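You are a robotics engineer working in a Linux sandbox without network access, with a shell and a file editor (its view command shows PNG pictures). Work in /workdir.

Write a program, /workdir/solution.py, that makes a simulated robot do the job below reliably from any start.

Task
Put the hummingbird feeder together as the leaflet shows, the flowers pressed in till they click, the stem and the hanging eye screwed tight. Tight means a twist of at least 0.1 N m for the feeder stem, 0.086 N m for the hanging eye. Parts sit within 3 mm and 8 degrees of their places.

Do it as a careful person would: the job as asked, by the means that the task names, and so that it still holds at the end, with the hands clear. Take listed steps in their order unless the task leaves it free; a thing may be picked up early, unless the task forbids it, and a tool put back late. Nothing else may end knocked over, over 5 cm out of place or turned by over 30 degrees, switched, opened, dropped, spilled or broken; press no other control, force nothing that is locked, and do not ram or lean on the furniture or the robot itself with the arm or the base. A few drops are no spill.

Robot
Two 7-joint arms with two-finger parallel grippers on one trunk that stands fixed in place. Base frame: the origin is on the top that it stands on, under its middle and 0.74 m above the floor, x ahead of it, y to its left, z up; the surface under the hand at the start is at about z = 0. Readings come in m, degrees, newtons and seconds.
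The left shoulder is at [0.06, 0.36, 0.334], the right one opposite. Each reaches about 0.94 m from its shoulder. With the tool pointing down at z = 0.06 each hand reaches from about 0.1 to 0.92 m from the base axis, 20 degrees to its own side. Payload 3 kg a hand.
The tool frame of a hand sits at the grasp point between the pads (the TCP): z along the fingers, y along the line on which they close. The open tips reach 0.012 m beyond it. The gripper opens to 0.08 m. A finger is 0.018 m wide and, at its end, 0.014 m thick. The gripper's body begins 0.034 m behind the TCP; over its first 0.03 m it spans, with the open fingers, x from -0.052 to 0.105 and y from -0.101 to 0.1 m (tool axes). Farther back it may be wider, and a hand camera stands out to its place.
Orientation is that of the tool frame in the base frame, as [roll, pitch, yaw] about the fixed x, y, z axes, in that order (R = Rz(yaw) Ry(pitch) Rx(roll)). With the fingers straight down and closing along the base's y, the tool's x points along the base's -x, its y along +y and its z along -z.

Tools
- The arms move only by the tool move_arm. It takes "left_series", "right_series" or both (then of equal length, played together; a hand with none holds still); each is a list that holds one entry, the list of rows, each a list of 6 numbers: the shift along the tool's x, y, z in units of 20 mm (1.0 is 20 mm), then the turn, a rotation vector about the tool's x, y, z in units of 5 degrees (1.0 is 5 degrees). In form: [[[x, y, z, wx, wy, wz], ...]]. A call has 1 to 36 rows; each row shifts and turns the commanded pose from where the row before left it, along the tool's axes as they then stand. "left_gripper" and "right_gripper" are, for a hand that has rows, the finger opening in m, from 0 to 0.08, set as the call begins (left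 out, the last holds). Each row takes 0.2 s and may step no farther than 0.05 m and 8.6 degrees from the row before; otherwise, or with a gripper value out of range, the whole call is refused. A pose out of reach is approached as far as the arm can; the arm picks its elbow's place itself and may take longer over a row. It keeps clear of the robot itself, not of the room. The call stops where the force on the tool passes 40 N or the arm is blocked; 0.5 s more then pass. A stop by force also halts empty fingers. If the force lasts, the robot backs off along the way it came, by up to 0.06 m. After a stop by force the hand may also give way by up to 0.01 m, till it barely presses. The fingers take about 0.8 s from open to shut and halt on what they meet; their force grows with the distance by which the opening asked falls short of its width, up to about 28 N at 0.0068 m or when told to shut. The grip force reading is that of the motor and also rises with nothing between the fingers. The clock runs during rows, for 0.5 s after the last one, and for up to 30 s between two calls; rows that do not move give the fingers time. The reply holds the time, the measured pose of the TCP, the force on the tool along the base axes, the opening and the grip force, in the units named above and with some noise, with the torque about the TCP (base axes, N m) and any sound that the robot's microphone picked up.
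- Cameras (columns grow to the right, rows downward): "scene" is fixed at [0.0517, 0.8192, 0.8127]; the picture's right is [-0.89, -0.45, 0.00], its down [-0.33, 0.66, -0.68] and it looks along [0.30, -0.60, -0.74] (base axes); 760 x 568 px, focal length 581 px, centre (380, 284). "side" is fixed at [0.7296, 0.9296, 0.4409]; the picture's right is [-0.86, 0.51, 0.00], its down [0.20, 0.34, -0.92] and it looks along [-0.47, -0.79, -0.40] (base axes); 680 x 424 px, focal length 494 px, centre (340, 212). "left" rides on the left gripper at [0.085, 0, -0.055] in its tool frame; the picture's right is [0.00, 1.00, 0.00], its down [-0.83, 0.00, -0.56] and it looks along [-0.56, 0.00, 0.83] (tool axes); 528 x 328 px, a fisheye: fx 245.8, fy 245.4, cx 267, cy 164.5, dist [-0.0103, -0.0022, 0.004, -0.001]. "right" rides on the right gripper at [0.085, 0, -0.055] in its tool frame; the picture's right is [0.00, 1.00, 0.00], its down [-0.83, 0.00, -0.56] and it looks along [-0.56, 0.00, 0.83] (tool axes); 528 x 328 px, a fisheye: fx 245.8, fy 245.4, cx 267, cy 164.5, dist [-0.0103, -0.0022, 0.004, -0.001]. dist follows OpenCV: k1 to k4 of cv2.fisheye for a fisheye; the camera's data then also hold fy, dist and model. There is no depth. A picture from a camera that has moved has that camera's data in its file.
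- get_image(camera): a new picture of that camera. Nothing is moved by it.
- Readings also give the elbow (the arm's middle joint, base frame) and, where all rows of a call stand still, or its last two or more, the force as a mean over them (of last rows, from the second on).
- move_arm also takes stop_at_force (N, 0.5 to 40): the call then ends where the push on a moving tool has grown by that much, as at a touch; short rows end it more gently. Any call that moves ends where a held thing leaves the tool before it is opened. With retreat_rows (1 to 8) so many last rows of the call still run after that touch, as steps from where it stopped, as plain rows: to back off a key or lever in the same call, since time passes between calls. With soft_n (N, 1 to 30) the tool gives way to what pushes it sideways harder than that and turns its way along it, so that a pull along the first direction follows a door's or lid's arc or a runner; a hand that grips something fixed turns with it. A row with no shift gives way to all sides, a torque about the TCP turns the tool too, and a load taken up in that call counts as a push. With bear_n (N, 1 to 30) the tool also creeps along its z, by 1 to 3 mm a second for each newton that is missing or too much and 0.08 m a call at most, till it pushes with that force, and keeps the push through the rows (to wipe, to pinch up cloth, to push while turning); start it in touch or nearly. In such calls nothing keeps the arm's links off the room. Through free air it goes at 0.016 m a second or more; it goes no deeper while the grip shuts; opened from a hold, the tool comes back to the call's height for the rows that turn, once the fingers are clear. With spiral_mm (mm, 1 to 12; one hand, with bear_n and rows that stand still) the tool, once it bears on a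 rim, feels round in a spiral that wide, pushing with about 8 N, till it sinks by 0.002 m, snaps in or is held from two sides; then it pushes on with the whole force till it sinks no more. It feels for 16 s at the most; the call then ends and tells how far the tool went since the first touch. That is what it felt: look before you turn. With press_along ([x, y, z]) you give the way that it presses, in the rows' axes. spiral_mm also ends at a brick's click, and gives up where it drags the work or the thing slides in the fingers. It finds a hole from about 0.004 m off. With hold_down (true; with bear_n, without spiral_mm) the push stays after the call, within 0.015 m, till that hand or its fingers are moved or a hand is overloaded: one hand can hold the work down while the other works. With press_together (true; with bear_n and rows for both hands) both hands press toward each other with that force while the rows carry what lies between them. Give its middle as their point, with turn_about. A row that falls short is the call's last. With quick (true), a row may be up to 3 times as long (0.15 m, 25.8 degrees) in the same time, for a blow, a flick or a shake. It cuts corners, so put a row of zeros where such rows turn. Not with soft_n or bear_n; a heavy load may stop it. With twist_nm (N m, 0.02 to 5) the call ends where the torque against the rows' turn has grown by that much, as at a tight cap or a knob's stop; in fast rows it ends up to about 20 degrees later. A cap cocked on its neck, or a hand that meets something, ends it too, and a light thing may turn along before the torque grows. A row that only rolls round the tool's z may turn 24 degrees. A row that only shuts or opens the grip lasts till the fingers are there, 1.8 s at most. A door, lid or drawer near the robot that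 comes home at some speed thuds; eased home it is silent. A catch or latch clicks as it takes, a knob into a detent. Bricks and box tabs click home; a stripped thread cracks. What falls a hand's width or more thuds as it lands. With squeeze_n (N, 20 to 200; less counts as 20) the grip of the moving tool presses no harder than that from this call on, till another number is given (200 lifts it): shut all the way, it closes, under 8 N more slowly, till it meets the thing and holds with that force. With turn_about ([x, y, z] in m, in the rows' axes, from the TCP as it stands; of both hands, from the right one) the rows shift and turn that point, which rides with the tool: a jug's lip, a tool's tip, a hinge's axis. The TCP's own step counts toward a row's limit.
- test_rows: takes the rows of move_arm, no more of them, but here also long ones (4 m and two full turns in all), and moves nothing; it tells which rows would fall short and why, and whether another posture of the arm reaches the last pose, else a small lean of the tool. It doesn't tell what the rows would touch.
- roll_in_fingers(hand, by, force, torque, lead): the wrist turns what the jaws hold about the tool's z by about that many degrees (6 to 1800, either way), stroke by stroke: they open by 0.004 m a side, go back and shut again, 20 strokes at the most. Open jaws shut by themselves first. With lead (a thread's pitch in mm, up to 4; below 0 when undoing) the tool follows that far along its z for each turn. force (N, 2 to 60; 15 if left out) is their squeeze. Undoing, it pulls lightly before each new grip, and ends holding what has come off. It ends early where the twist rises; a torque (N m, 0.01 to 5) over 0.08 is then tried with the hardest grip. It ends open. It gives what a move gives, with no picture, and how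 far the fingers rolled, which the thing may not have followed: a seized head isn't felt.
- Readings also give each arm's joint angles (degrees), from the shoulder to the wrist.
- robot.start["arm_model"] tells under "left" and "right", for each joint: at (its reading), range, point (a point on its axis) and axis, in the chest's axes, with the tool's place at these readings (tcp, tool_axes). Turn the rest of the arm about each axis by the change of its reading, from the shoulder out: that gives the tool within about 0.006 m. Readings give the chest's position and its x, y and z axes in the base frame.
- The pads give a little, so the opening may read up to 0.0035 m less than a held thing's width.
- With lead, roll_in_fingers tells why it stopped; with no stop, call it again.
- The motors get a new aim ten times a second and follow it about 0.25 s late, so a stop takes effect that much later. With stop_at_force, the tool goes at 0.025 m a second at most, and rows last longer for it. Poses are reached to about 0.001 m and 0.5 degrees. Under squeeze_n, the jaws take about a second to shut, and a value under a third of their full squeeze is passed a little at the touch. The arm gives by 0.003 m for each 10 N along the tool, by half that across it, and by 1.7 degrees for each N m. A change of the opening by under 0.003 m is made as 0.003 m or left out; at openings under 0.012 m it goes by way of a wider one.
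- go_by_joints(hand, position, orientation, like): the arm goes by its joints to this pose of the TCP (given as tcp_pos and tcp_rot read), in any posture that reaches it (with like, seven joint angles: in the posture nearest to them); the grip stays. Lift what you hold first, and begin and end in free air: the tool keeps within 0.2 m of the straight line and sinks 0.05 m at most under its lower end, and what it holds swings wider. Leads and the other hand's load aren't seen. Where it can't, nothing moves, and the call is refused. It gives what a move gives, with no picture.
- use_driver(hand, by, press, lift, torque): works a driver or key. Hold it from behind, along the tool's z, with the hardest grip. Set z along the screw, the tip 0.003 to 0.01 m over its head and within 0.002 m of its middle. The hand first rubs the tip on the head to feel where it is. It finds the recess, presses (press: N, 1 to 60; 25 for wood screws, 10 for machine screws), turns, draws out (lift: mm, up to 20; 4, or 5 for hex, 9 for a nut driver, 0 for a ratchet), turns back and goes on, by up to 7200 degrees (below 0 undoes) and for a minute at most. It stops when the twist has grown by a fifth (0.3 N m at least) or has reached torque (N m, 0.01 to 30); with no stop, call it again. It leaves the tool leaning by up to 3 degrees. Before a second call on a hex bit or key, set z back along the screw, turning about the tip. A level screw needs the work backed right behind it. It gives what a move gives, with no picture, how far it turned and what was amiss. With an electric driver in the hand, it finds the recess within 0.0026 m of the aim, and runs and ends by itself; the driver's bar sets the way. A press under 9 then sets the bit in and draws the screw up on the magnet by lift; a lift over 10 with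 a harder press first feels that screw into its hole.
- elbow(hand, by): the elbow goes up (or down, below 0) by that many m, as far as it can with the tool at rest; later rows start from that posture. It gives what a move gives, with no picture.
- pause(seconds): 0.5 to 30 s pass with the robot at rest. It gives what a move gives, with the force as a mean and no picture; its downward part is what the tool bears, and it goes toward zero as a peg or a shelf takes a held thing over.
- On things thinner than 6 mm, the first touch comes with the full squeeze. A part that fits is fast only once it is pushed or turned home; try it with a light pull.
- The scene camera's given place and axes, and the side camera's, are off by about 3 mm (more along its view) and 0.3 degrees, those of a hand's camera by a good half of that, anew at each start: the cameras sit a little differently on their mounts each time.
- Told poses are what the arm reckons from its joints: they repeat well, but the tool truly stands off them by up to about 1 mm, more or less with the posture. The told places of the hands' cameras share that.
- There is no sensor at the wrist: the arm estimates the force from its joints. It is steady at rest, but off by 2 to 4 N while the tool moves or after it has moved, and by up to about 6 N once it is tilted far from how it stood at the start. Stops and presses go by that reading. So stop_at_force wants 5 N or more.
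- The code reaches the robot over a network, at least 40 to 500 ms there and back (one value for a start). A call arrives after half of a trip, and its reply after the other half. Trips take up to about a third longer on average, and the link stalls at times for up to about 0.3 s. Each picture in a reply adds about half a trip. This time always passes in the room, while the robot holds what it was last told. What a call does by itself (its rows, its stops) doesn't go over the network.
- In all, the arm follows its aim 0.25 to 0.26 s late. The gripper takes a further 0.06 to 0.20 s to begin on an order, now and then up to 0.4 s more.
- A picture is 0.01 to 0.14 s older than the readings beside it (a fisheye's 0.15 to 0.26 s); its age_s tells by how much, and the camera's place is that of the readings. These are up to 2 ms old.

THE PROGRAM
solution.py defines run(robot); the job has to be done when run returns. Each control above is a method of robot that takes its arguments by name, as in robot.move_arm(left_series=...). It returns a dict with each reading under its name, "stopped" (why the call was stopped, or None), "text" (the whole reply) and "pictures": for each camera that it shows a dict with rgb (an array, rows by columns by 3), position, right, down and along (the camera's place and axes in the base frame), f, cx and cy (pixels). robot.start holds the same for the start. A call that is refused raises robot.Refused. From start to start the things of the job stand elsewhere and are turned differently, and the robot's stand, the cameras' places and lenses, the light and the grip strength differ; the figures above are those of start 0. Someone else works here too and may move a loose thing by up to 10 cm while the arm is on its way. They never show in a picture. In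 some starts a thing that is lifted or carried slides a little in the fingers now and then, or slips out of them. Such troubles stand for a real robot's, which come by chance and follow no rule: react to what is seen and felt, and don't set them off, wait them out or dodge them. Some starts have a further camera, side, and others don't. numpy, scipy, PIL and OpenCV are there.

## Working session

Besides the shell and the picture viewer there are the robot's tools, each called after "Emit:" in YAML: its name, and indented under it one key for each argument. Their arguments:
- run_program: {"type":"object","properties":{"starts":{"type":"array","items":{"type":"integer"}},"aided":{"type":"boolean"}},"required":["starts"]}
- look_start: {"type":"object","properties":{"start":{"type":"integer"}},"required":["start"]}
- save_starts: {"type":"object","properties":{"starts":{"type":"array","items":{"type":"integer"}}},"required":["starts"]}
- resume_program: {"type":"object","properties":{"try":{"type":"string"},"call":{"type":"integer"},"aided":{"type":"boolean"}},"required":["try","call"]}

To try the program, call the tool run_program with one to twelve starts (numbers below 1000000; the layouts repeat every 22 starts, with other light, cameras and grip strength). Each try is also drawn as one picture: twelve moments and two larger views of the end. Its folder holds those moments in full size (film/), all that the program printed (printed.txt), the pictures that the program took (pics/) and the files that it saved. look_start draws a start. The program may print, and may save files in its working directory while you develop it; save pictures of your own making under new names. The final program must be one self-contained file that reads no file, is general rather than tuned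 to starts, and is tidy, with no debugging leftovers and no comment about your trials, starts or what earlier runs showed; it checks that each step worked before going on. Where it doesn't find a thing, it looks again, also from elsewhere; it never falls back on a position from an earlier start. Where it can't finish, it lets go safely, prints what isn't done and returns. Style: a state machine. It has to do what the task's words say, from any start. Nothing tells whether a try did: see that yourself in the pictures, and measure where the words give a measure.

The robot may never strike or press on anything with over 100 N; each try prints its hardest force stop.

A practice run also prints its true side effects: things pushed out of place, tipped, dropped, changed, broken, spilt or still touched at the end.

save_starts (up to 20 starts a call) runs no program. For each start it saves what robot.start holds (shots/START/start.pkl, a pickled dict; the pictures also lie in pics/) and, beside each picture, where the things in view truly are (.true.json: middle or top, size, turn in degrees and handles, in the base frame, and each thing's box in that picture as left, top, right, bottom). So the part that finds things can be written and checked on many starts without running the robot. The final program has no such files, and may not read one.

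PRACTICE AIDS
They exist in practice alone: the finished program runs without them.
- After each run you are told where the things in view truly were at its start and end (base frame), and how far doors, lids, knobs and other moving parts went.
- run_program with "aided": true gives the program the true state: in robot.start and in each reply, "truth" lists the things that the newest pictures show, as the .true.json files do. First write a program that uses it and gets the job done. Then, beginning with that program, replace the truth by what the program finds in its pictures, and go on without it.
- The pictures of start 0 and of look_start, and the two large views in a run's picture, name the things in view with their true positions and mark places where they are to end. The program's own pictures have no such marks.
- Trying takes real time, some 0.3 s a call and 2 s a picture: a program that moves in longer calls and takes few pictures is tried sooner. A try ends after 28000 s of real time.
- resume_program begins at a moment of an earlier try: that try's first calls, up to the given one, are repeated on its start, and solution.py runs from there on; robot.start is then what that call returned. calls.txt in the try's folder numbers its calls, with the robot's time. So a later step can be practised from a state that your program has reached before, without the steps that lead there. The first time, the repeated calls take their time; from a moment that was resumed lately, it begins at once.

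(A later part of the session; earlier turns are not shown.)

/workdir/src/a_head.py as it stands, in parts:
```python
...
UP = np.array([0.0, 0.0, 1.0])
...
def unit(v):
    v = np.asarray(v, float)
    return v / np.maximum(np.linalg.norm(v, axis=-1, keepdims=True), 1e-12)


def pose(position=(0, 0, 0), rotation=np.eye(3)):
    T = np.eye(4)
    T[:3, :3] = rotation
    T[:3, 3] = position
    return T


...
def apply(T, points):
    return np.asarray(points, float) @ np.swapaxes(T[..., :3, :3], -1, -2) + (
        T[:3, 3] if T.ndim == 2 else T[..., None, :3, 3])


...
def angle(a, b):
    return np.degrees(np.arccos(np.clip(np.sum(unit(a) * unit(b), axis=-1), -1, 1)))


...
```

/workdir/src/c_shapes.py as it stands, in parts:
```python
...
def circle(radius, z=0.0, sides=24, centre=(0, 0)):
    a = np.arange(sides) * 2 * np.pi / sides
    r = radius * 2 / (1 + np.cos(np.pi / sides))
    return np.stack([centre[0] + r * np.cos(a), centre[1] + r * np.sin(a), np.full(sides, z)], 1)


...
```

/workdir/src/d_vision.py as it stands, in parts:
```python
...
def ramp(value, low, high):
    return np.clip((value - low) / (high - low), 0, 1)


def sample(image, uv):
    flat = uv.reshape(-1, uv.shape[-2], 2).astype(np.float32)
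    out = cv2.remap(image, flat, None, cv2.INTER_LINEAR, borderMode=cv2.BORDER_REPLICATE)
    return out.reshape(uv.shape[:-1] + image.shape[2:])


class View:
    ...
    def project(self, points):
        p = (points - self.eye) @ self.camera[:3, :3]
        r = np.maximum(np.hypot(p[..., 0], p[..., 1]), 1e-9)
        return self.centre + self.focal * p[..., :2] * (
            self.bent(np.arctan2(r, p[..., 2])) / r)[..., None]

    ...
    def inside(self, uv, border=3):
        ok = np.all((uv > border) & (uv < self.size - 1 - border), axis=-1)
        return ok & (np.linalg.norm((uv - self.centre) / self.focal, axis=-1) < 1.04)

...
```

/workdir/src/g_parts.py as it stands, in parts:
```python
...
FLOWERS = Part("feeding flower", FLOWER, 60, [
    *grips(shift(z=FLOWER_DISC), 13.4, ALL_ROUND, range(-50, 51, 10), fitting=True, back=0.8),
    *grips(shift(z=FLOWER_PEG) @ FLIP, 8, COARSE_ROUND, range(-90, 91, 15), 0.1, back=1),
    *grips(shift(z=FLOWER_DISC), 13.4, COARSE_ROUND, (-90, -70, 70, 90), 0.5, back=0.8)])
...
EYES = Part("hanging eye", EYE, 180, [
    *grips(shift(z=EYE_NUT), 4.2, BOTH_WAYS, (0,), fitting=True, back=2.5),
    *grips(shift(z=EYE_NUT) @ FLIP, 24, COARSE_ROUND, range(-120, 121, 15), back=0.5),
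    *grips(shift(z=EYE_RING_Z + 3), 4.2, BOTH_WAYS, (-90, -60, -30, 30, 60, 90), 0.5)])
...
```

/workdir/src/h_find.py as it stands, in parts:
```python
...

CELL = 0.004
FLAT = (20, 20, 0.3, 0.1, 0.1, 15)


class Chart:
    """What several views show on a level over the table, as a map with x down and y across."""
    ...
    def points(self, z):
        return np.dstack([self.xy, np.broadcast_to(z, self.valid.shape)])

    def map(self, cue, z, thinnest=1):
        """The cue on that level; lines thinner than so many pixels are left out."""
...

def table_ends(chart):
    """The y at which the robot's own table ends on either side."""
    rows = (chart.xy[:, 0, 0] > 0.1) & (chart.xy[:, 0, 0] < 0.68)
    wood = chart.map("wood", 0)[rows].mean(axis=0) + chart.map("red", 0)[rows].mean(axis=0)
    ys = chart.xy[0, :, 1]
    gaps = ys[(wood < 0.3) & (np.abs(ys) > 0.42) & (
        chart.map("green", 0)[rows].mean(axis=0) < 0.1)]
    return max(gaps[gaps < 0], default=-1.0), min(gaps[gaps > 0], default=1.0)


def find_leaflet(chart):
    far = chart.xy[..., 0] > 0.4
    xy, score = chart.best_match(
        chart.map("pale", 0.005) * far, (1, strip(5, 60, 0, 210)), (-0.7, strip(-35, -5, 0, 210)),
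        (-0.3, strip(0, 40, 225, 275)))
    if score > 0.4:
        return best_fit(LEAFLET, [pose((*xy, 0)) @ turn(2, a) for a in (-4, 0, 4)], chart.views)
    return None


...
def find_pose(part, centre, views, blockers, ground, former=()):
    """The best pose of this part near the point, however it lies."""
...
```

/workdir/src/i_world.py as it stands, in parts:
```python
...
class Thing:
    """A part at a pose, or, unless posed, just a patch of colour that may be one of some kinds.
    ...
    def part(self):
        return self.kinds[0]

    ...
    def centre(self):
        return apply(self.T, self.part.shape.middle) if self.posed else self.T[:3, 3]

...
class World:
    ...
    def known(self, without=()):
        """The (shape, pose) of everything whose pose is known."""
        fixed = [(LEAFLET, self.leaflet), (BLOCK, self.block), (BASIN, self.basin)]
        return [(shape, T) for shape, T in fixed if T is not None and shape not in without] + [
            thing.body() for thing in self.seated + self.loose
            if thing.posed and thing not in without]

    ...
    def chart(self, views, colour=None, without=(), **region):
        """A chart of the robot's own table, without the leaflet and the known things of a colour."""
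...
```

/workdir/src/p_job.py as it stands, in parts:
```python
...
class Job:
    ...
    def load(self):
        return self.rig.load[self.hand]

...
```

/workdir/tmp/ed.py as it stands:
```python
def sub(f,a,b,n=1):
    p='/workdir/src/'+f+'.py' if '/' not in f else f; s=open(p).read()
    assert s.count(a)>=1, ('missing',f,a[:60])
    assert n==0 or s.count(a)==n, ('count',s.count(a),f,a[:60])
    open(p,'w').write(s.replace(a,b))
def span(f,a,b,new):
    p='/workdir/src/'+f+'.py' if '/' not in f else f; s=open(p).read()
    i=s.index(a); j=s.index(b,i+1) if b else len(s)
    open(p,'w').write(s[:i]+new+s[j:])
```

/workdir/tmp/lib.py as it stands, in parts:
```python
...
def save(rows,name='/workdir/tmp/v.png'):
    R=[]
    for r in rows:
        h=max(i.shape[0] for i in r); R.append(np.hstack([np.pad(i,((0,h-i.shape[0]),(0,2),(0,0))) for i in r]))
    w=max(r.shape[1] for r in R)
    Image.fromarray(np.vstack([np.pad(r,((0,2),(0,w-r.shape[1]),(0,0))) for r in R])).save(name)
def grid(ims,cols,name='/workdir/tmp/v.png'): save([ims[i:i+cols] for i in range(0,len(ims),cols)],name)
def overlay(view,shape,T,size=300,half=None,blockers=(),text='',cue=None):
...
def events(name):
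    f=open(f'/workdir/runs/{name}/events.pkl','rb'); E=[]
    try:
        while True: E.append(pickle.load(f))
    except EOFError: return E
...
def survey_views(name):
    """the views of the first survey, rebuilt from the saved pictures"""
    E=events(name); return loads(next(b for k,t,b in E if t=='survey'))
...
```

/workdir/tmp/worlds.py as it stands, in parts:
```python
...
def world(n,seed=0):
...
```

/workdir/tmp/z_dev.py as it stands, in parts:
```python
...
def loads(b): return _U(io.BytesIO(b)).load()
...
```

```bash
cd /workdir; export OMP_NUM_THREADS=1 OPENBLAS_NUM_THREADS=1; cat > tmp/t30.py <<'E'
exec(open('tmp/lib.py').read())
name=sys.argv[1]
rows=[]
for k,t,b in events(name):
    if t=='survey':
        views=loads(b); ch=Chart(views)
        print(k,table_ends(ch))
        if k in map(int,sys.argv[2:]):
            P=ch.points(0); tot=0;w=0.001
            for v,o in zip(views,ch.open):
                uv=v.project(P); r=unit(P-v.eye); ww=(sample(o,uv)*v.inside(uv)*r[...,2]**6)[...,None]
                tot=tot+ww*np.dstack([sample(np.ascontiguousarray(v.rgb[...,c]),uv) for c in range(3)]); w=w+ww
            rows.append([(tot/w).clip(0,255).astype(np.uint8),np.dstack([(ch.map('wood',0)*255).astype(np.uint8)]*3)])
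save(rows)
E
python tmp/t30.py 029_start26 440 539 724; sed -n 1,75p src/d_vision.py
```

```text
25 (-1.0, np.float64(0.8520000000000016))
353 (np.float64(-0.48399999999999954), np.float64(0.8520000000000016))
440 (np.float64(-0.47199999999999953), np.float64(0.8520000000000016))
496 (np.float64(-0.4679999999999995), np.float64(0.8520000000000016))
539 (-1.0, np.float64(0.8520000000000016))
578 (np.float64(-0.48399999999999954), np.float64(0.8520000000000016))
622 (np.float64(-0.4679999999999995), np.float64(0.8520000000000016))
680 (np.float64(-0.4679999999999995), np.float64(0.8520000000000016))
724 (-1.0, np.float64(0.8520000000000016))
760 (-1.0, np.float64(0.8520000000000016))


# --------------------------------------------------------------------------------------------
# Pictures, colour cues and the fit of a shape to its contours
# --------------------------------------------------------------------------------------------

def ramp(value, low, high):
    return np.clip((value - low) / (high - low), 0, 1)


def sample(image, uv):
    flat = uv.reshape(-1, uv.shape[-2], 2).astype(np.float32)
    out = cv2.remap(image, flat, None, cv2.INTER_LINEAR, borderMode=cv2.BORDER_REPLICATE)
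    return out.reshape(uv.shape[:-1] + image.shape[2:])


class View:
    """A picture, the pose of its camera (x right, y down, z ahead) and what blocks its sight."""

    def __init__(self, picture, camera, blockers=(), balls=np.zeros((0, 4))):
        self.rgb = np.asarray(picture["rgb"], np.float32)
        self.size = np.array(self.rgb.shape[1::-1])
        self.camera = camera
        self.focal = np.array([picture["f"], picture.get("fy", picture["f"])])
        self.centre = np.array([picture["cx"], picture["cy"]])
        self.dist = np.asarray(picture["dist"])
        self.blockers, self.balls = list(blockers), balls
        self.cues = {}

    @property
    def eye(self):
        return self.camera[:3, 3]

    def bent(self, theta):
        t2, k = np.minimum(theta, 1.6) ** 2, self.dist
        return theta * (1 + t2 * (k[0] + t2 * (k[1] + t2 * (k[2] + t2 * k[3]))))

    def project(self, points):
        p = (points - self.eye) @ self.camera[:3, :3]
        r = np.maximum(np.hypot(p[..., 0], p[..., 1]), 1e-9)
        return self.centre + self.focal * p[..., :2] * (
            self.bent(np.arctan2(r, p[..., 2])) / r)[..., None]

    def rays(self, uv):
        p = (np.asarray(uv, float) - self.centre) / self.focal
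        r = np.maximum(np.linalg.norm(p, axis=-1, keepdims=True), 1e-9)
        table = np.linspace(0, 1.5, 600)
        theta = np.interp(r, self.bent(table), table)
        return np.concatenate([p / r * np.sin(theta), np.cos(theta)], -1) @ self.camera[:3, :3].T

    def on_level(self, uv, z):
        rays = self.rays(uv)
        return self.eye + rays * ((z - self.eye[2]) / np.minimum(rays[..., 2:], -1e-3))

    def inside(self, uv, border=3):
        ok = np.all((uv > border) & (uv < self.size - 1 - border), axis=-1)
        return ok & (np.linalg.norm((uv - self.centre) / self.focal, axis=-1) < 1.04)

    def unblocked(self, points, blockers=()):
        """Which of the points the robot and these (shape, pose) pairs leave in sight."""
        blockers = self.blockers + list(blockers)
        bounds = [(*apply(T, shape.middle), shape.radius) for shape, T in blockers]
        balls = np.concatenate([np.reshape(bounds, (-1, 4)), self.balls])
        rays, centres = points - self.eye, balls[:, :3] - self.eye
        lengths, dots = np.sum(rays ** 2, axis=1), centres @ rays.T
        t = np.clip(dots / lengths, 0, 1)
        met = (np.sum(centres ** 2, axis=1) - balls[:, 3] ** 2)[:, None] < t * (2 * dots - t * lengths)
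        free = ~met[len(blockers):].any(axis=0)
        for (shape, T), near in zip(blockers, met):
            near = near & free
            if near.any():
                free[near] = shape.entry(apply(inv(T), self.eye), rays[near] @ T[:3, :3]) > 1
        return free

    def seen(self, points, blockers=()):
```

View /workdir/tmp/v.png

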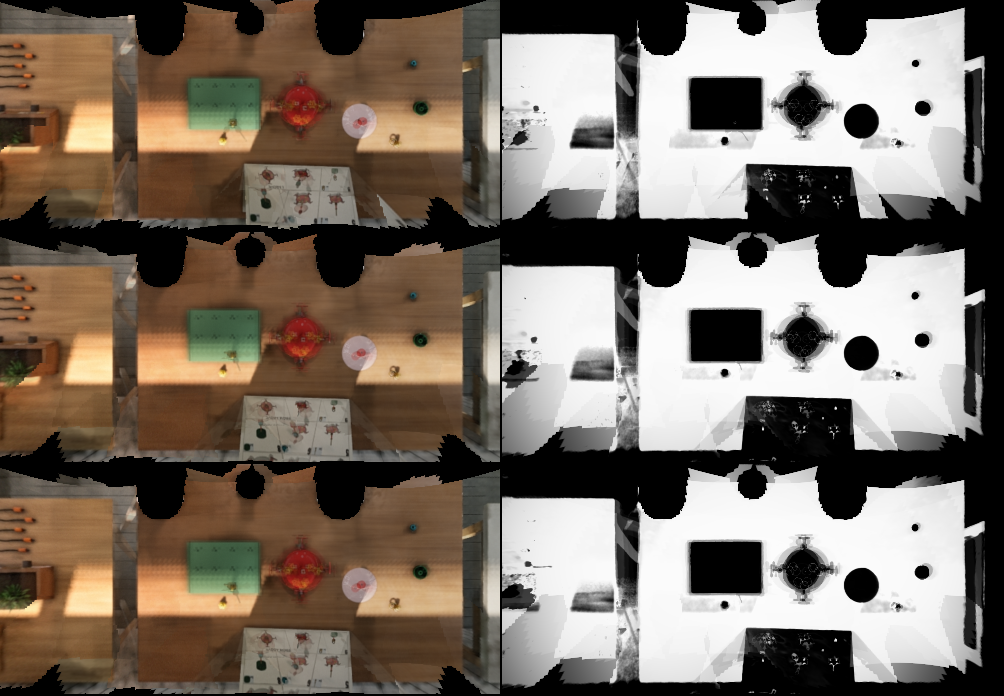

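```bash
cd /workdir; export OMP_NUM_THREADS=1 OPENBLAS_NUM_THREADS=1; sed -n 75,135p src/d_vision.py; ls runs | tr '\n' ' '; python - <<'E'
import json,glob
j=json.load(open(glob.glob('/workdir/shots/4/pics/*scene.true.json')[0]))
print([t['name'] for t in (j if isinstance(j,list) else j['things'])])
E
```

```text
    def seen(self, points, blockers=()):
        seen = self.inside(self.project(points))
        seen[seen] = self.unblocked(points[seen], blockers)
        return seen

    def open_to_table(self, blockers=()):
        """A picture that is 1 where the sight down to the table is free, else 0."""
        grid = np.stack(np.meshgrid(*(np.arange(1, n, 3.0) for n in self.size)), axis=-1)
        free = self.seen(self.on_level(grid.reshape(-1, 2), MM), blockers).reshape(grid.shape[:2])
        free = cv2.erode(free.astype(np.float32), np.ones((3, 3)))
        return cv2.resize(free, tuple(self.size), interpolation=cv2.INTER_NEAREST)

    def shifted(self, by):
        view = copy.copy(self)
        view.camera = moved(self.camera, by)
        return view

    def cue(self, name):
        """How much each pixel looks like this colour, from 0 to 1."""
        if not self.cues:
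            self.cues.update(colour_cues(self.rgb))
        return self.cues[name]


def colour_cues(rgb):
    """The colour cast is taken from the wooden top, whose shades lie along warm = amber."""
    r, g, b = np.moveaxis(np.log(cv2.GaussianBlur(rgb, (0, 0), 0.7) + 10), 2, 0)
    warm, amber = r - g, g - b
    wood = (warm > 0.15) & (warm < 0.6) & (amber > 0.1) & (amber < 0.6) & (g > 3.9)
    cast = np.median((warm - amber)[wood]) if wood.mean() > 0.05 else 0.0
    lean = warm - amber - cast
    level = np.percentile(warm[wood] + amber[wood], 70) / 2 if wood.mean() > 0.05 else 0.32
    not_green = ramp(warm, -0.07, 0.07)
    cues = {
        "red": ramp(lean, 0.2, 0.6) * ramp(warm, 0.2, 0.4),
        "yellow": ramp(-lean, 0.2, 0.5) * not_green,
        "brass": np.maximum(ramp(-lean, 0.15, 0.4), ramp(amber - level, 0.12, 0.32)) * not_green,
        "teal": ramp(-warm, 0.1, 0.4) * ramp(-amber, -0.12, 0.02),
        "green": ramp(-warm, 0.0, 0.25) * ramp(amber, 0.0, 0.12),
        "pale": ramp(level - (np.abs(warm) + np.abs(amber)) / 2, 0.2 * level, 0.6 * level)
        * ramp(g, 3.8, 4.3),
        "wood": ramp(-np.abs(lean), -0.25, -0.15) * ramp(warm + amber, 0.7 * level, 1.2 * level),
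        "dark": -1.4 * np.maximum(np.maximum(r, g), b)}
    return {name: image.astype(np.float32) for name, image in cues.items()}


def measure_edges(view, cue, points, outward, reach):
    """Looks across each contour point for the step where the cue ends. Gives the step's offset
    (pixels, outward), its weight (0 where there is none) and the pixels to a metre."""
    uv = view.project(points)
    normal = view.project(points + 1e-4 * outward) - uv
    scale = np.linalg.norm(normal, axis=1)
    normal /= scale[:, None]
    steps = np.arange(-reach - 2.5, reach + 2.6, 0.5)
    profile = sample(view.cue(cue), uv[:, None] + steps[:, None] * normal[:, None])
    kernel = np.array([1, 1, 1, 1, 0.6, 0, -0.6, -1, -1, -1, -1]) / 4.6
    drop = ndimage.correlate1d(profile, kernel, axis=1)[:, 5:-5]
    steps = steps[5:-5]
    best = np.argmax(np.minimum(drop, 0.9) * np.exp(-0.35 * (steps / reach) ** 2) + 0.05 * drop, 1)
    weight = ramp(drop[np.arange(len(best)), best], 0.15, 0.45)
    offset = steps[best]
003_start4 004_start0 005_start0 006_start17 007_start0 007_start12 008_start0 008_start12 008_start3 008_start6 009_start4 010_start4 011_start4 012_start4 013_start4 014_start4 015_start4 016_start4 017_start1 017_start4 018_start1 018_start4 019_start1 019_start4 020_start1 020_start4 021_start1 021_start3 022_start1 022_start3 023_start23 023_start3 024_start23 024_start25 025_start23 025_start25 026_start23 026_start25 027_start1 027_start12 027_start4 027_start6 028_start4 029_start15 029_start2 029_start26 029_start28 ['feeder basin', 'feeder cover', 'perch', 'perch', 'perch', 'perch', 'rain guard', 'bead', 'ant moat', 'feeding flower', 'feeding flower', 'feeding flower', 'feeding flower', 'feeder stem', 'hanging eye', 'leaflet']
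```

```bash
cd /workdir; export OMP_NUM_THREADS=1 OPENBLAS_NUM_THREADS=1; cat > tmp/t31.py <<'E'
exec(open('tmp/lib.py').read())
ims=[]
for name in sys.argv[1:]:
    try: views=survey_views(name)
    except Exception as e: print(name,e); continue
    ch=Chart(views); e=table_ends(ch); print(name,np.round(e,3), round(e[1]-e[0],3))
    P=ch.points(0); tot=0;w=0.001
    for v,o in zip(views,ch.open):
        uv=v.project(P); r=unit(P-v.eye); ww=(sample(o,uv)*v.inside(uv)*r[...,2]**6)[...,None]
        tot=tot+ww*np.dstack([sample(np.ascontiguousarray(v.rgb[...,c]),uv) for c in range(3)]); w=w+ww
    im=(tot/w).clip(0,255).astype(np.uint8)
    wood=ch.map('wood',0); rows=(ch.xy[:,0,0]>0.1)&(ch.xy[:,0,0]<0.68)
    for j,m in enumerate(wood[rows].mean(axis=0)): cv2.circle(im,(j,int(225-100*m)),1,(0,255,255),-1)
    cv2.putText(im,name,(2,12),0,0.45,(255,255,255),1); ims.append(im)
grid(ims,2)
E
python tmp/t31.py 027_start1 027_start12 027_start4 027_start6 029_start15 029_start2 029_start26 029_start28 026_start23 026_start25; ls -la --time-style=full-iso runs/029_start*/log.txt runs/028_start4/log.txt
```

```text
027_start1 [-0.5  0.8] 1.304
027_start12 [-0.86  0.45] 1.308
027_start4 [-0.46  0.85] 1.308
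027_start6 [-0.5  0.8] 1.304
029_start15 [-0.46  0.85] 1.308
029_start2 [-0.65  0.65] 1.304
029_start26 [-1.    0.85] 1.852
029_start28 [-0.51  0.8 ] 1.312
026_start23 [-0.51  0.8 ] 1.312
026_start25 [-0.5  0.8] 1.304
-rw-r--r-- 1 agent agent 38600 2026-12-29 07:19:44.103157491 +0000 runs/029_start15/log.txt
-rw-r--r-- 1 agent agent 19317 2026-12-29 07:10:22.493161368 +0000 runs/029_start2/log.txt
-rw-r--r-- 1 agent agent 19585 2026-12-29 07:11:16.633723243 +0000 runs/029_start26/log.txt
-rw-r--r-- 1 agent agent 34962 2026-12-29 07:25:59.001206139 +0000 runs/029_start28/log.txtls: cannot access 'runs/028_start4/log.txt': No such file or directory
```

View /workdir/tmp/v.png

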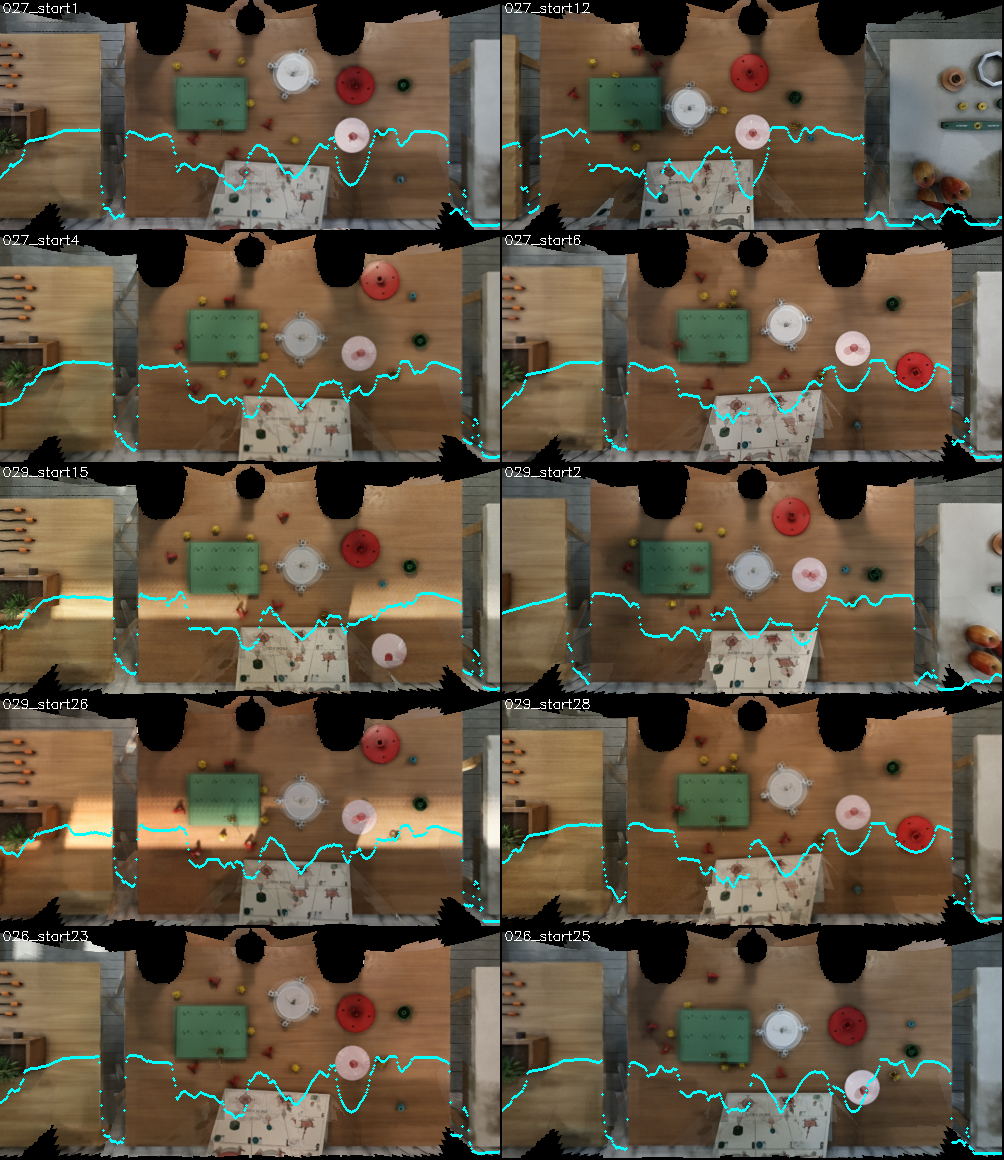

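```bash
cd /workdir; export OMP_NUM_THREADS=1 OPENBLAS_NUM_THREADS=1; python - <<'E'
exec(open('tmp/ed.py').read())
span('h_find','def table_ends(chart):','def find_leaflet','''def table_ends(chart):
    """The y at which the robot's own table ends on either side."""
    rows = (chart.xy[:, 0, 0] > 0.1) & (chart.xy[:, 0, 0] < 0.68)
    ys, wood = chart.xy[0, :, 1], chart.map("wood", 0)[rows].mean(axis=0)
    middles, band = np.arange(-0.3, 0.3, CELL)[:, None], np.arange(CELL, 0.05, CELL)
    drops = sum(side * np.interp(middles + way * (TABLE_HALF - side * band), ys, wood)
                for way, side in product((-1, 1), repeat=2))
    middle = middles[np.argmax(drops.sum(axis=1)), 0]
    return middle - TABLE_HALF, middle + TABLE_HALF


''')
sub('h_find','CELL = 0.004\n','CELL = 0.004\nTABLE_HALF = 0.65\n')
E
python tmp/t30.py 029_start26 440 | tr '\n' ' '; python tmp/t31.py 027_start12 029_start15 029_start2 029_start28
cat > tmp/t32.py <<'E'
exec(open('tmp/lib.py').read())
name=sys.argv[1]; ims=[]
for n in map(int,sys.argv[2:]):
    job=loads(next(b for k,t,b in events(name) if k==n and t.startswith('state'))); th=job.thing
    for v in job.views:
        T=th.T if th.posed else pose(th.centre)
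        half=0.03*246/np.linalg.norm(v.eye-th.centre)
        for cue in (None,th.part.shape.cue):
            ims.append(overlay(v,th.part.shape,T,240,half,text=str(n),cue=cue))
grid(ims,4)
E
python tmp/t32.py 029_start26 413 456 468 512 594
```

```text
25 (np.float64(-0.45399999999999957), np.float64(0.8460000000000005)) 353 (np.float64(-0.45399999999999957), np.float64(0.8460000000000005)) 440 (np.float64(-0.45399999999999957), np.float64(0.8460000000000005)) 496 (np.float64(-0.45399999999999957), np.float64(0.8460000000000005)) 539 (np.float64(-0.45399999999999957), np.float64(0.8460000000000005)) 578 (np.float64(-0.45399999999999957), np.float64(0.8460000000000005)) 622 (np.float64(-0.45399999999999957), np.float64(0.8460000000000005)) 680 (np.float64(-0.45399999999999957), np.float64(0.8460000000000005)) 724 (np.float64(-0.45399999999999957), np.float64(0.8460000000000005)) 760 (np.float64(-0.45399999999999957), np.float64(0.8460000000000005)) 027_start12 [-0.85  0.45] 1.3
029_start15 [-0.45  0.85] 1.3
029_start2 [-0.65  0.65] 1.3
029_start28 [-0.5  0.8] 1.3
```

View /workdir/tmp/v.png

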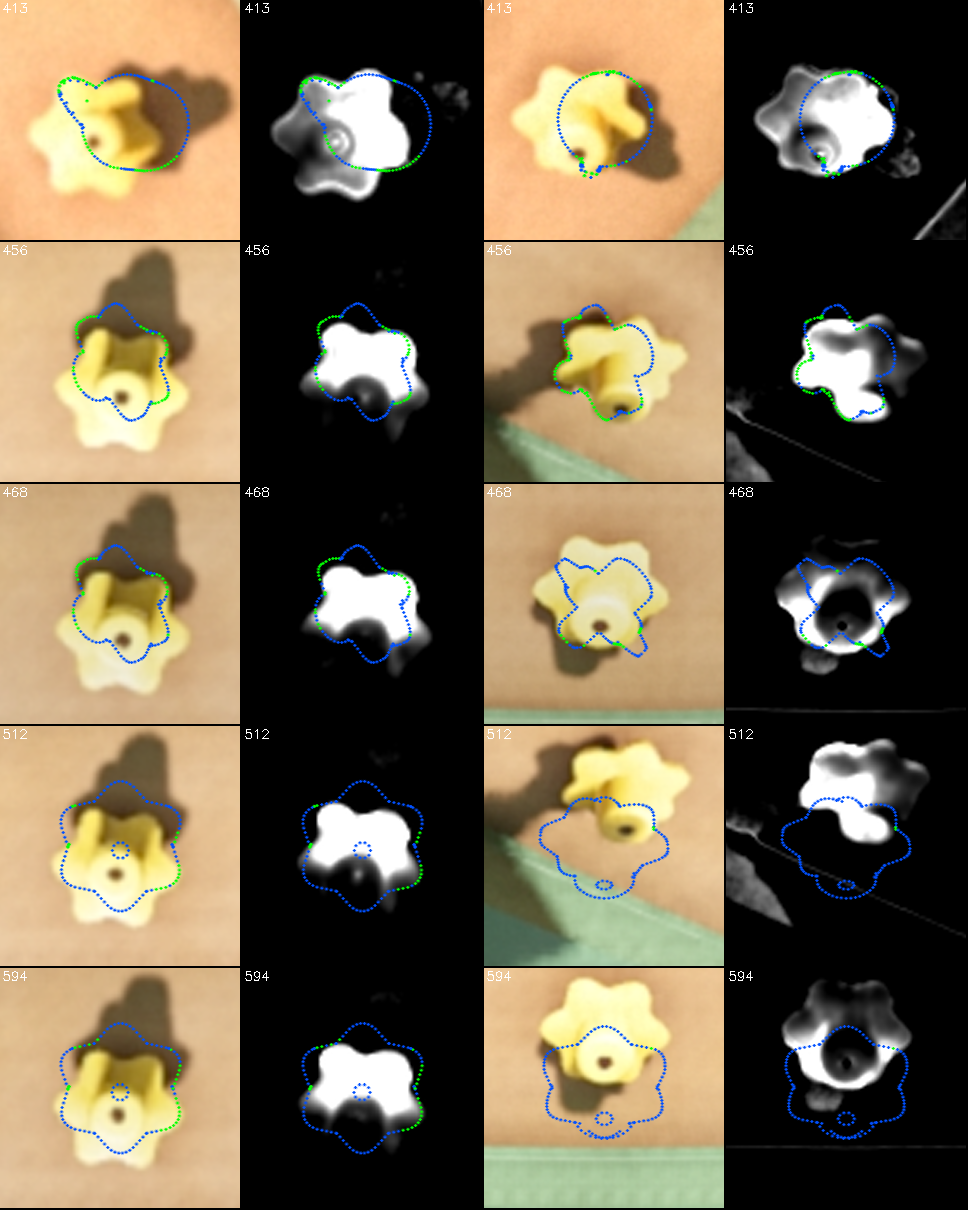

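```bash
cd /workdir; export OMP_NUM_THREADS=1 OPENBLAS_NUM_THREADS=1; python - <<'E'
exec(open('tmp/lib.py').read())
j=json.load(open(glob.glob('/workdir/shots/26/pics/*scene.true.json')[0]))
for t in (j if isinstance(j,list) else j['things']):
    if 'flower' in t['name']: print({k:v for k,v in t.items() if k in('centre','size','tilt','yaw')})
name='029_start26'
job=loads(next(b for k,t,b in events(name) if k==456 and t.startswith('state')))
v=job.views[0]; th=job.thing
c=v.project(th.centre).round().astype(int)
im=v.rgb[c[1]-30:c[1]+30,c[0]-25:c[0]+25]
for y in range(2,60,4): print(y,im[y,25].astype(int),im[y,14].astype(int))
ims=[v.rgb.astype(np.uint8) for v in job.views]
grid(ims,2)
E
```

```text
{'centre': [0.195, -0.19, 0.012], 'size': [0.03, 0.03, 0.024], 'yaw': -155.0, 'tilt': 0}
{'centre': [0.296, 0.054, 0.012], 'size': [0.03, 0.03, 0.024], 'yaw': -153.0, 'tilt': 0}
{'centre': [0.413, 0.057, 0.012], 'size': [0.03, 0.03, 0.024], 'yaw': -141.0, 'tilt': 0}
{'centre': [0.483, -0.111, 0.012], 'size': [0.03, 0.03, 0.024], 'yaw': -125.0, 'tilt': 0}
2 [218 175 122] [223 177 123]
6 [98 74 40] [225 180 126]
10 [85 67 39] [224 179 127]
14 [84 66 38] [221 177 124]
18 [72 55 31] [124  91  53]
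22 [78 56 17] [71 46  7]
26 [130 101  26] [177 142  65]
30 [134 105  26] [248 217 108]
34 [249 232 130] [254 234 106]
38 [239 223 144] [255 245 153]
42 [143 117  63] [254 251 183]
46 [255 254 198] [255 251 180]
50 [255 255 223] [255 250 182]
54 [242 219 181] [245 218 164]
58 [227 181 133] [227 184 136]
```

View /workdir/tmp/v.png

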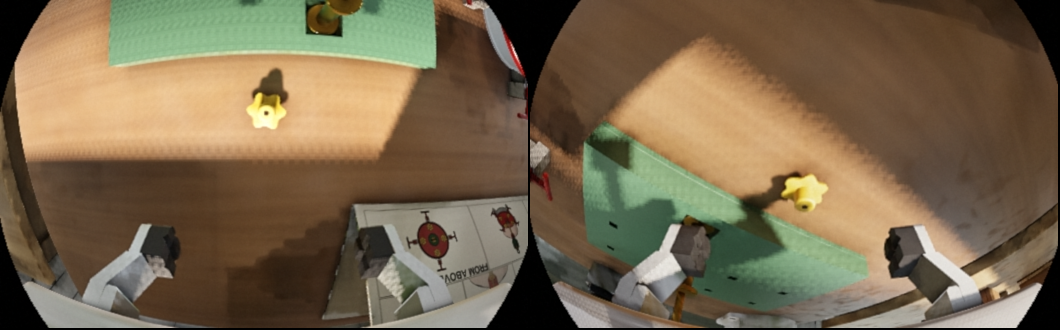

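```bash
cd /workdir; export OMP_NUM_THREADS=1 OPENBLAS_NUM_THREADS=1; python - <<'E'
exec(open('tmp/ed.py').read())
span('d_vision','    not_green = ramp(warm, -0.07, 0.07)','        "teal":','''    glare = ramp(g, 5.3, 5.58)
    yellow, not_green = -lean / (1 - 0.72 * glare), ramp(warm + 0.07 * glare, -0.07, 0.07)
    cues = {
        "red": ramp(lean / (1 - 0.4 * ramp(r, 5.4, 5.58)), 0.2, 0.6) * ramp(warm, 0.2, 0.4),
        "yellow": ramp(yellow, 0.2, 0.5) * not_green,
        "brass": np.maximum(ramp(yellow, 0.15, 0.4), ramp(amber - level, 0.12, 0.32)) * not_green,
''')
sub('d_vision','''whose shades lie along warm = amber."""''','''whose shades lie along warm = amber.
    Colours fade in glare, so less of them counts there."""''')
E
python tmp/t32.py 029_start26 413 456 468 512 594
```

```text
(no output)
```

View /workdir/tmp/v.png

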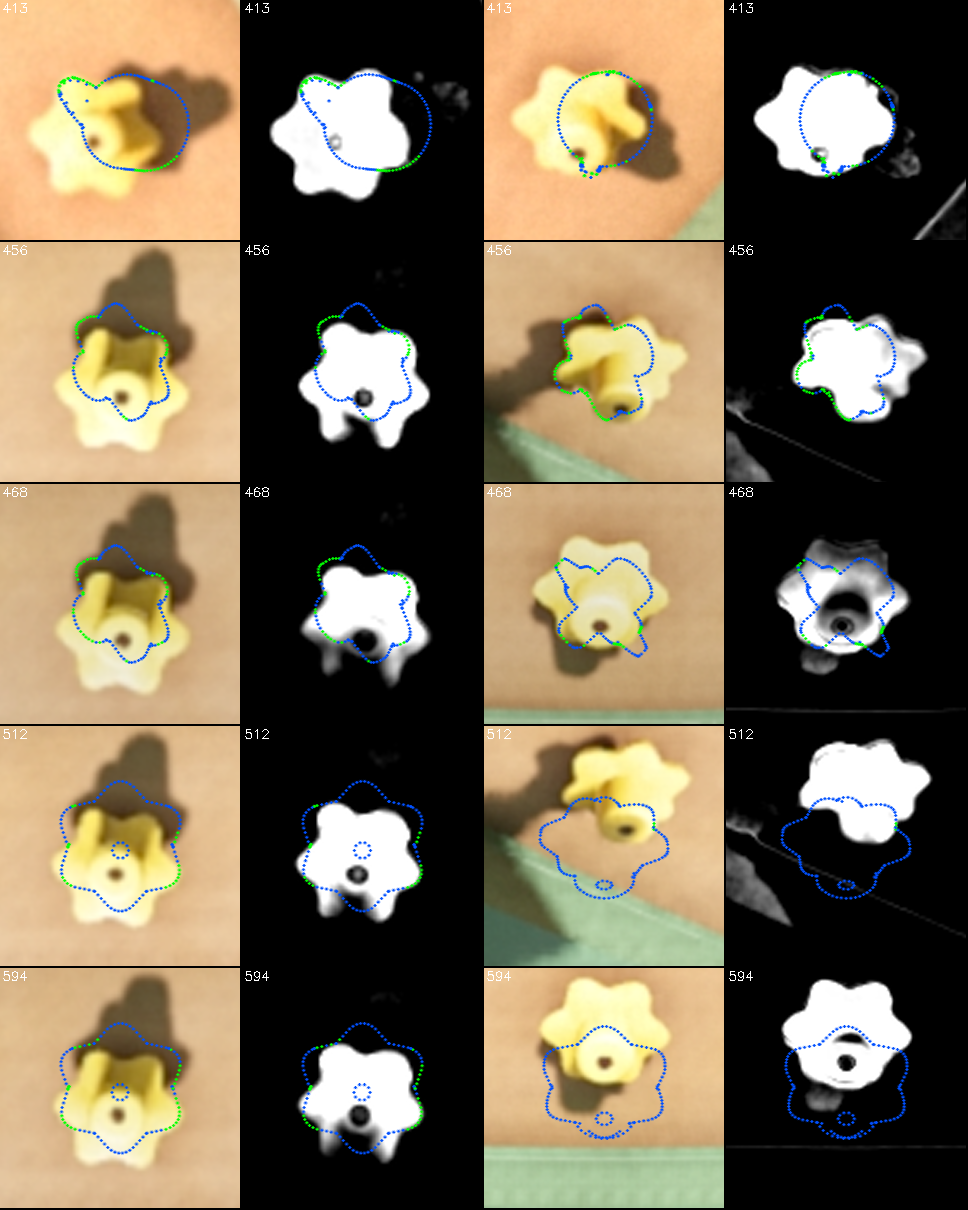

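```bash
cd /workdir; export OMP_NUM_THREADS=1 OPENBLAS_NUM_THREADS=1; cat > tmp/t33.py <<'E'
exec(open('tmp/lib.py').read())
name=sys.argv[1]; ims=[]
for n in map(int,sys.argv[2:]):
    job=loads(next(b for k,t,b in events(name) if k==n and t.startswith('state'))); th=job.thing
    if th.part in (FLOWERS,EYES): th=Thing((FLOWERS,EYES),pose(th.centre),False)
    bl=job.world.known([job.thing])
    ground=float(job.world.ground(th.centre[:2]))
    fits=[find_pose(p,th.centre,job.views,bl,ground) for p in th.kinds]
    print(n,[(p.name[-6:],round(f.score),f.supports.round(2),f.purities.round(2),'tilt %.0f'%angle(f.T[:3,2],UP),apply(f.T,p.shape.middle).round(4)) for f,p in zip(fits,th.kinds)])
    f,p=max(zip(fits,th.kinds),key=lambda q:q[0].score*q[0].support)
    for v in job.views:
        half=1.6*p.shape.radius*246/np.linalg.norm(v.eye-th.centre)
        for cue in (None,p.shape.cue):
            ims.append(overlay(v,p.shape,f.T,240,half,bl,text=str(n),cue=cue))
grid(ims,4)
E
python tmp/t33.py 029_start26 413 456 468 512 594; python - <<'E'
exec(open('tmp/lib.py').read())
job=loads(next(b for k,t,b in events('029_start26') if k==468 and t.startswith('state')))
for v in job.views:
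    c=v.project(np.array([0.483,-0.111,0.012])).round().astype(int)
    print([tuple(v.rgb[c[1]+y,c[0]].astype(int).tolist()) for y in range(-26,27,4)])
E
```

```text
413 [('flower', 549, array([0.94, 0.95]), array([0.94, 0.91]), 'tilt 3', array([ 0.48, -0.11,  0.01])), ('ng eye', 369, array([0.4, 0.4]), array([0.89, 0.93]), 'tilt 147', array([ 0.48, -0.11,  0.  ]))]
456 [('flower', 428, array([0.92, 0.83]), array([0.75, 0.79]), 'tilt 2', array([ 0.48, -0.11,  0.01])), ('ng eye', 346, array([0.32, 0.42]), array([0.68, 0.81]), 'tilt 145', array([ 0.48, -0.11,  0.  ]))]
468 [('flower', 159, array([0.76, 0.72]), array([0.3 , 0.21]), 'tilt 2', array([ 0.48, -0.11,  0.01])), ('ng eye', 252, array([0.41, 0.52]), array([0.74, 0.48]), 'tilt 13', array([ 0.48, -0.11,  0.  ]))]
512 [('flower', 427, array([0.9 , 0.82]), array([0.67, 0.9 ]), 'tilt 2', array([ 0.48, -0.11,  0.01])), ('ng eye', 343, array([0.24, 0.48]), array([0.7 , 0.89]), 'tilt 140', array([ 0.47, -0.11,  0.  ]))]
594 [('flower', 394, array([0.83, 0.91]), array([0.5 , 0.86]), 'tilt 2', array([ 0.48, -0.11,  0.01])), ('ng eye', 351, array([0.4 , 0.47]), array([0.71, 0.9 ]), 'tilt 165', array([ 0.48, -0.11, -0.  ]))]
[(76, 58, 33), (64, 48, 26), (49, 31, 11), (112, 87, 24), (110, 83, 13), (205, 182, 79), (235, 225, 147), (90, 57, 28), (231, 222, 164), (239, 233, 202), (239, 233, 207), (192, 153, 109), (201, 159, 117), (198, 156, 114)]
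[(170, 120, 72), (167, 125, 65), (230, 223, 172), (227, 218, 154), (224, 211, 132), (227, 213, 131), (225, 215, 154), (231, 228, 204), (224, 217, 159), (168, 148, 91), (85, 55, 23), (222, 211, 122), (117, 98, 37), (97, 73, 42)]
```

```bash
cd /workdir; export OMP_NUM_THREADS=1 OPENBLAS_NUM_THREADS=1; python - <<'E'
exec(open('tmp/ed.py').read())
sub('d_vision','''    glare = ramp(g, 5.3, 5.58)
    yellow, not_green = -lean / (1 - 0.72 * glare), ramp(warm + 0.07 * glare, -0.07, 0.07)
''','''    white = max(np.percentile(g, 99.9), 5.47)
    glare = ramp(g, white - 0.25, white - 0.02)
    yellow = (-lean - cast * glare) / (1 - 0.72 * glare)
    not_green = ramp(warm + 0.07 * glare, -0.07, 0.07)
''')
sub('d_vision','ramp(r, 5.4, 5.58)','ramp(r, white - 0.18, white)')
E
python tmp/t33.py 029_start26 413 456 468 512 594 | cut -c1-110; python - <<'E'
exec(open('tmp/lib.py').read())
ims=[]
for name in '027_start1 027_start12 029_start15 029_start2 029_start26 029_start28 026_start23 026_start25'.split():
    views=survey_views(name)
    for i in (1,2):
        v=views[i]; c=v.cue
        im=(v.rgb*0.5); im[...,0]+=127*np.maximum(c('brass'),c('red')); im[...,1]+=127*c('brass')
        ims.append(cv2.resize(im.astype(np.uint8),None,fx=.62,fy=.62,interpolation=cv2.INTER_AREA))
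grid(ims,4)
E
```

```text
413 [('flower', 554, array([0.94, 0.95]), array([0.95, 0.91]), 'tilt 3', array([ 0.48, -0.11,  0.01])), ('ng e
456 [('flower', 506, array([0.95, 0.83]), array([0.91, 0.91]), 'tilt 2', array([ 0.48, -0.11,  0.01])), ('ng e
468 [('flower', 520, array([0.95, 0.86]), array([0.87, 0.91]), 'tilt 2', array([ 0.48, -0.11,  0.01])), ('ng e
512 [('flower', 502, array([0.94, 0.82]), array([0.9 , 0.92]), 'tilt 2', array([ 0.48, -0.11,  0.01])), ('ng e
594 [('flower', 528, array([0.95, 0.9 ]), array([0.88, 0.9 ]), 'tilt 2', array([ 0.48, -0.11,  0.01])), ('ng e
```

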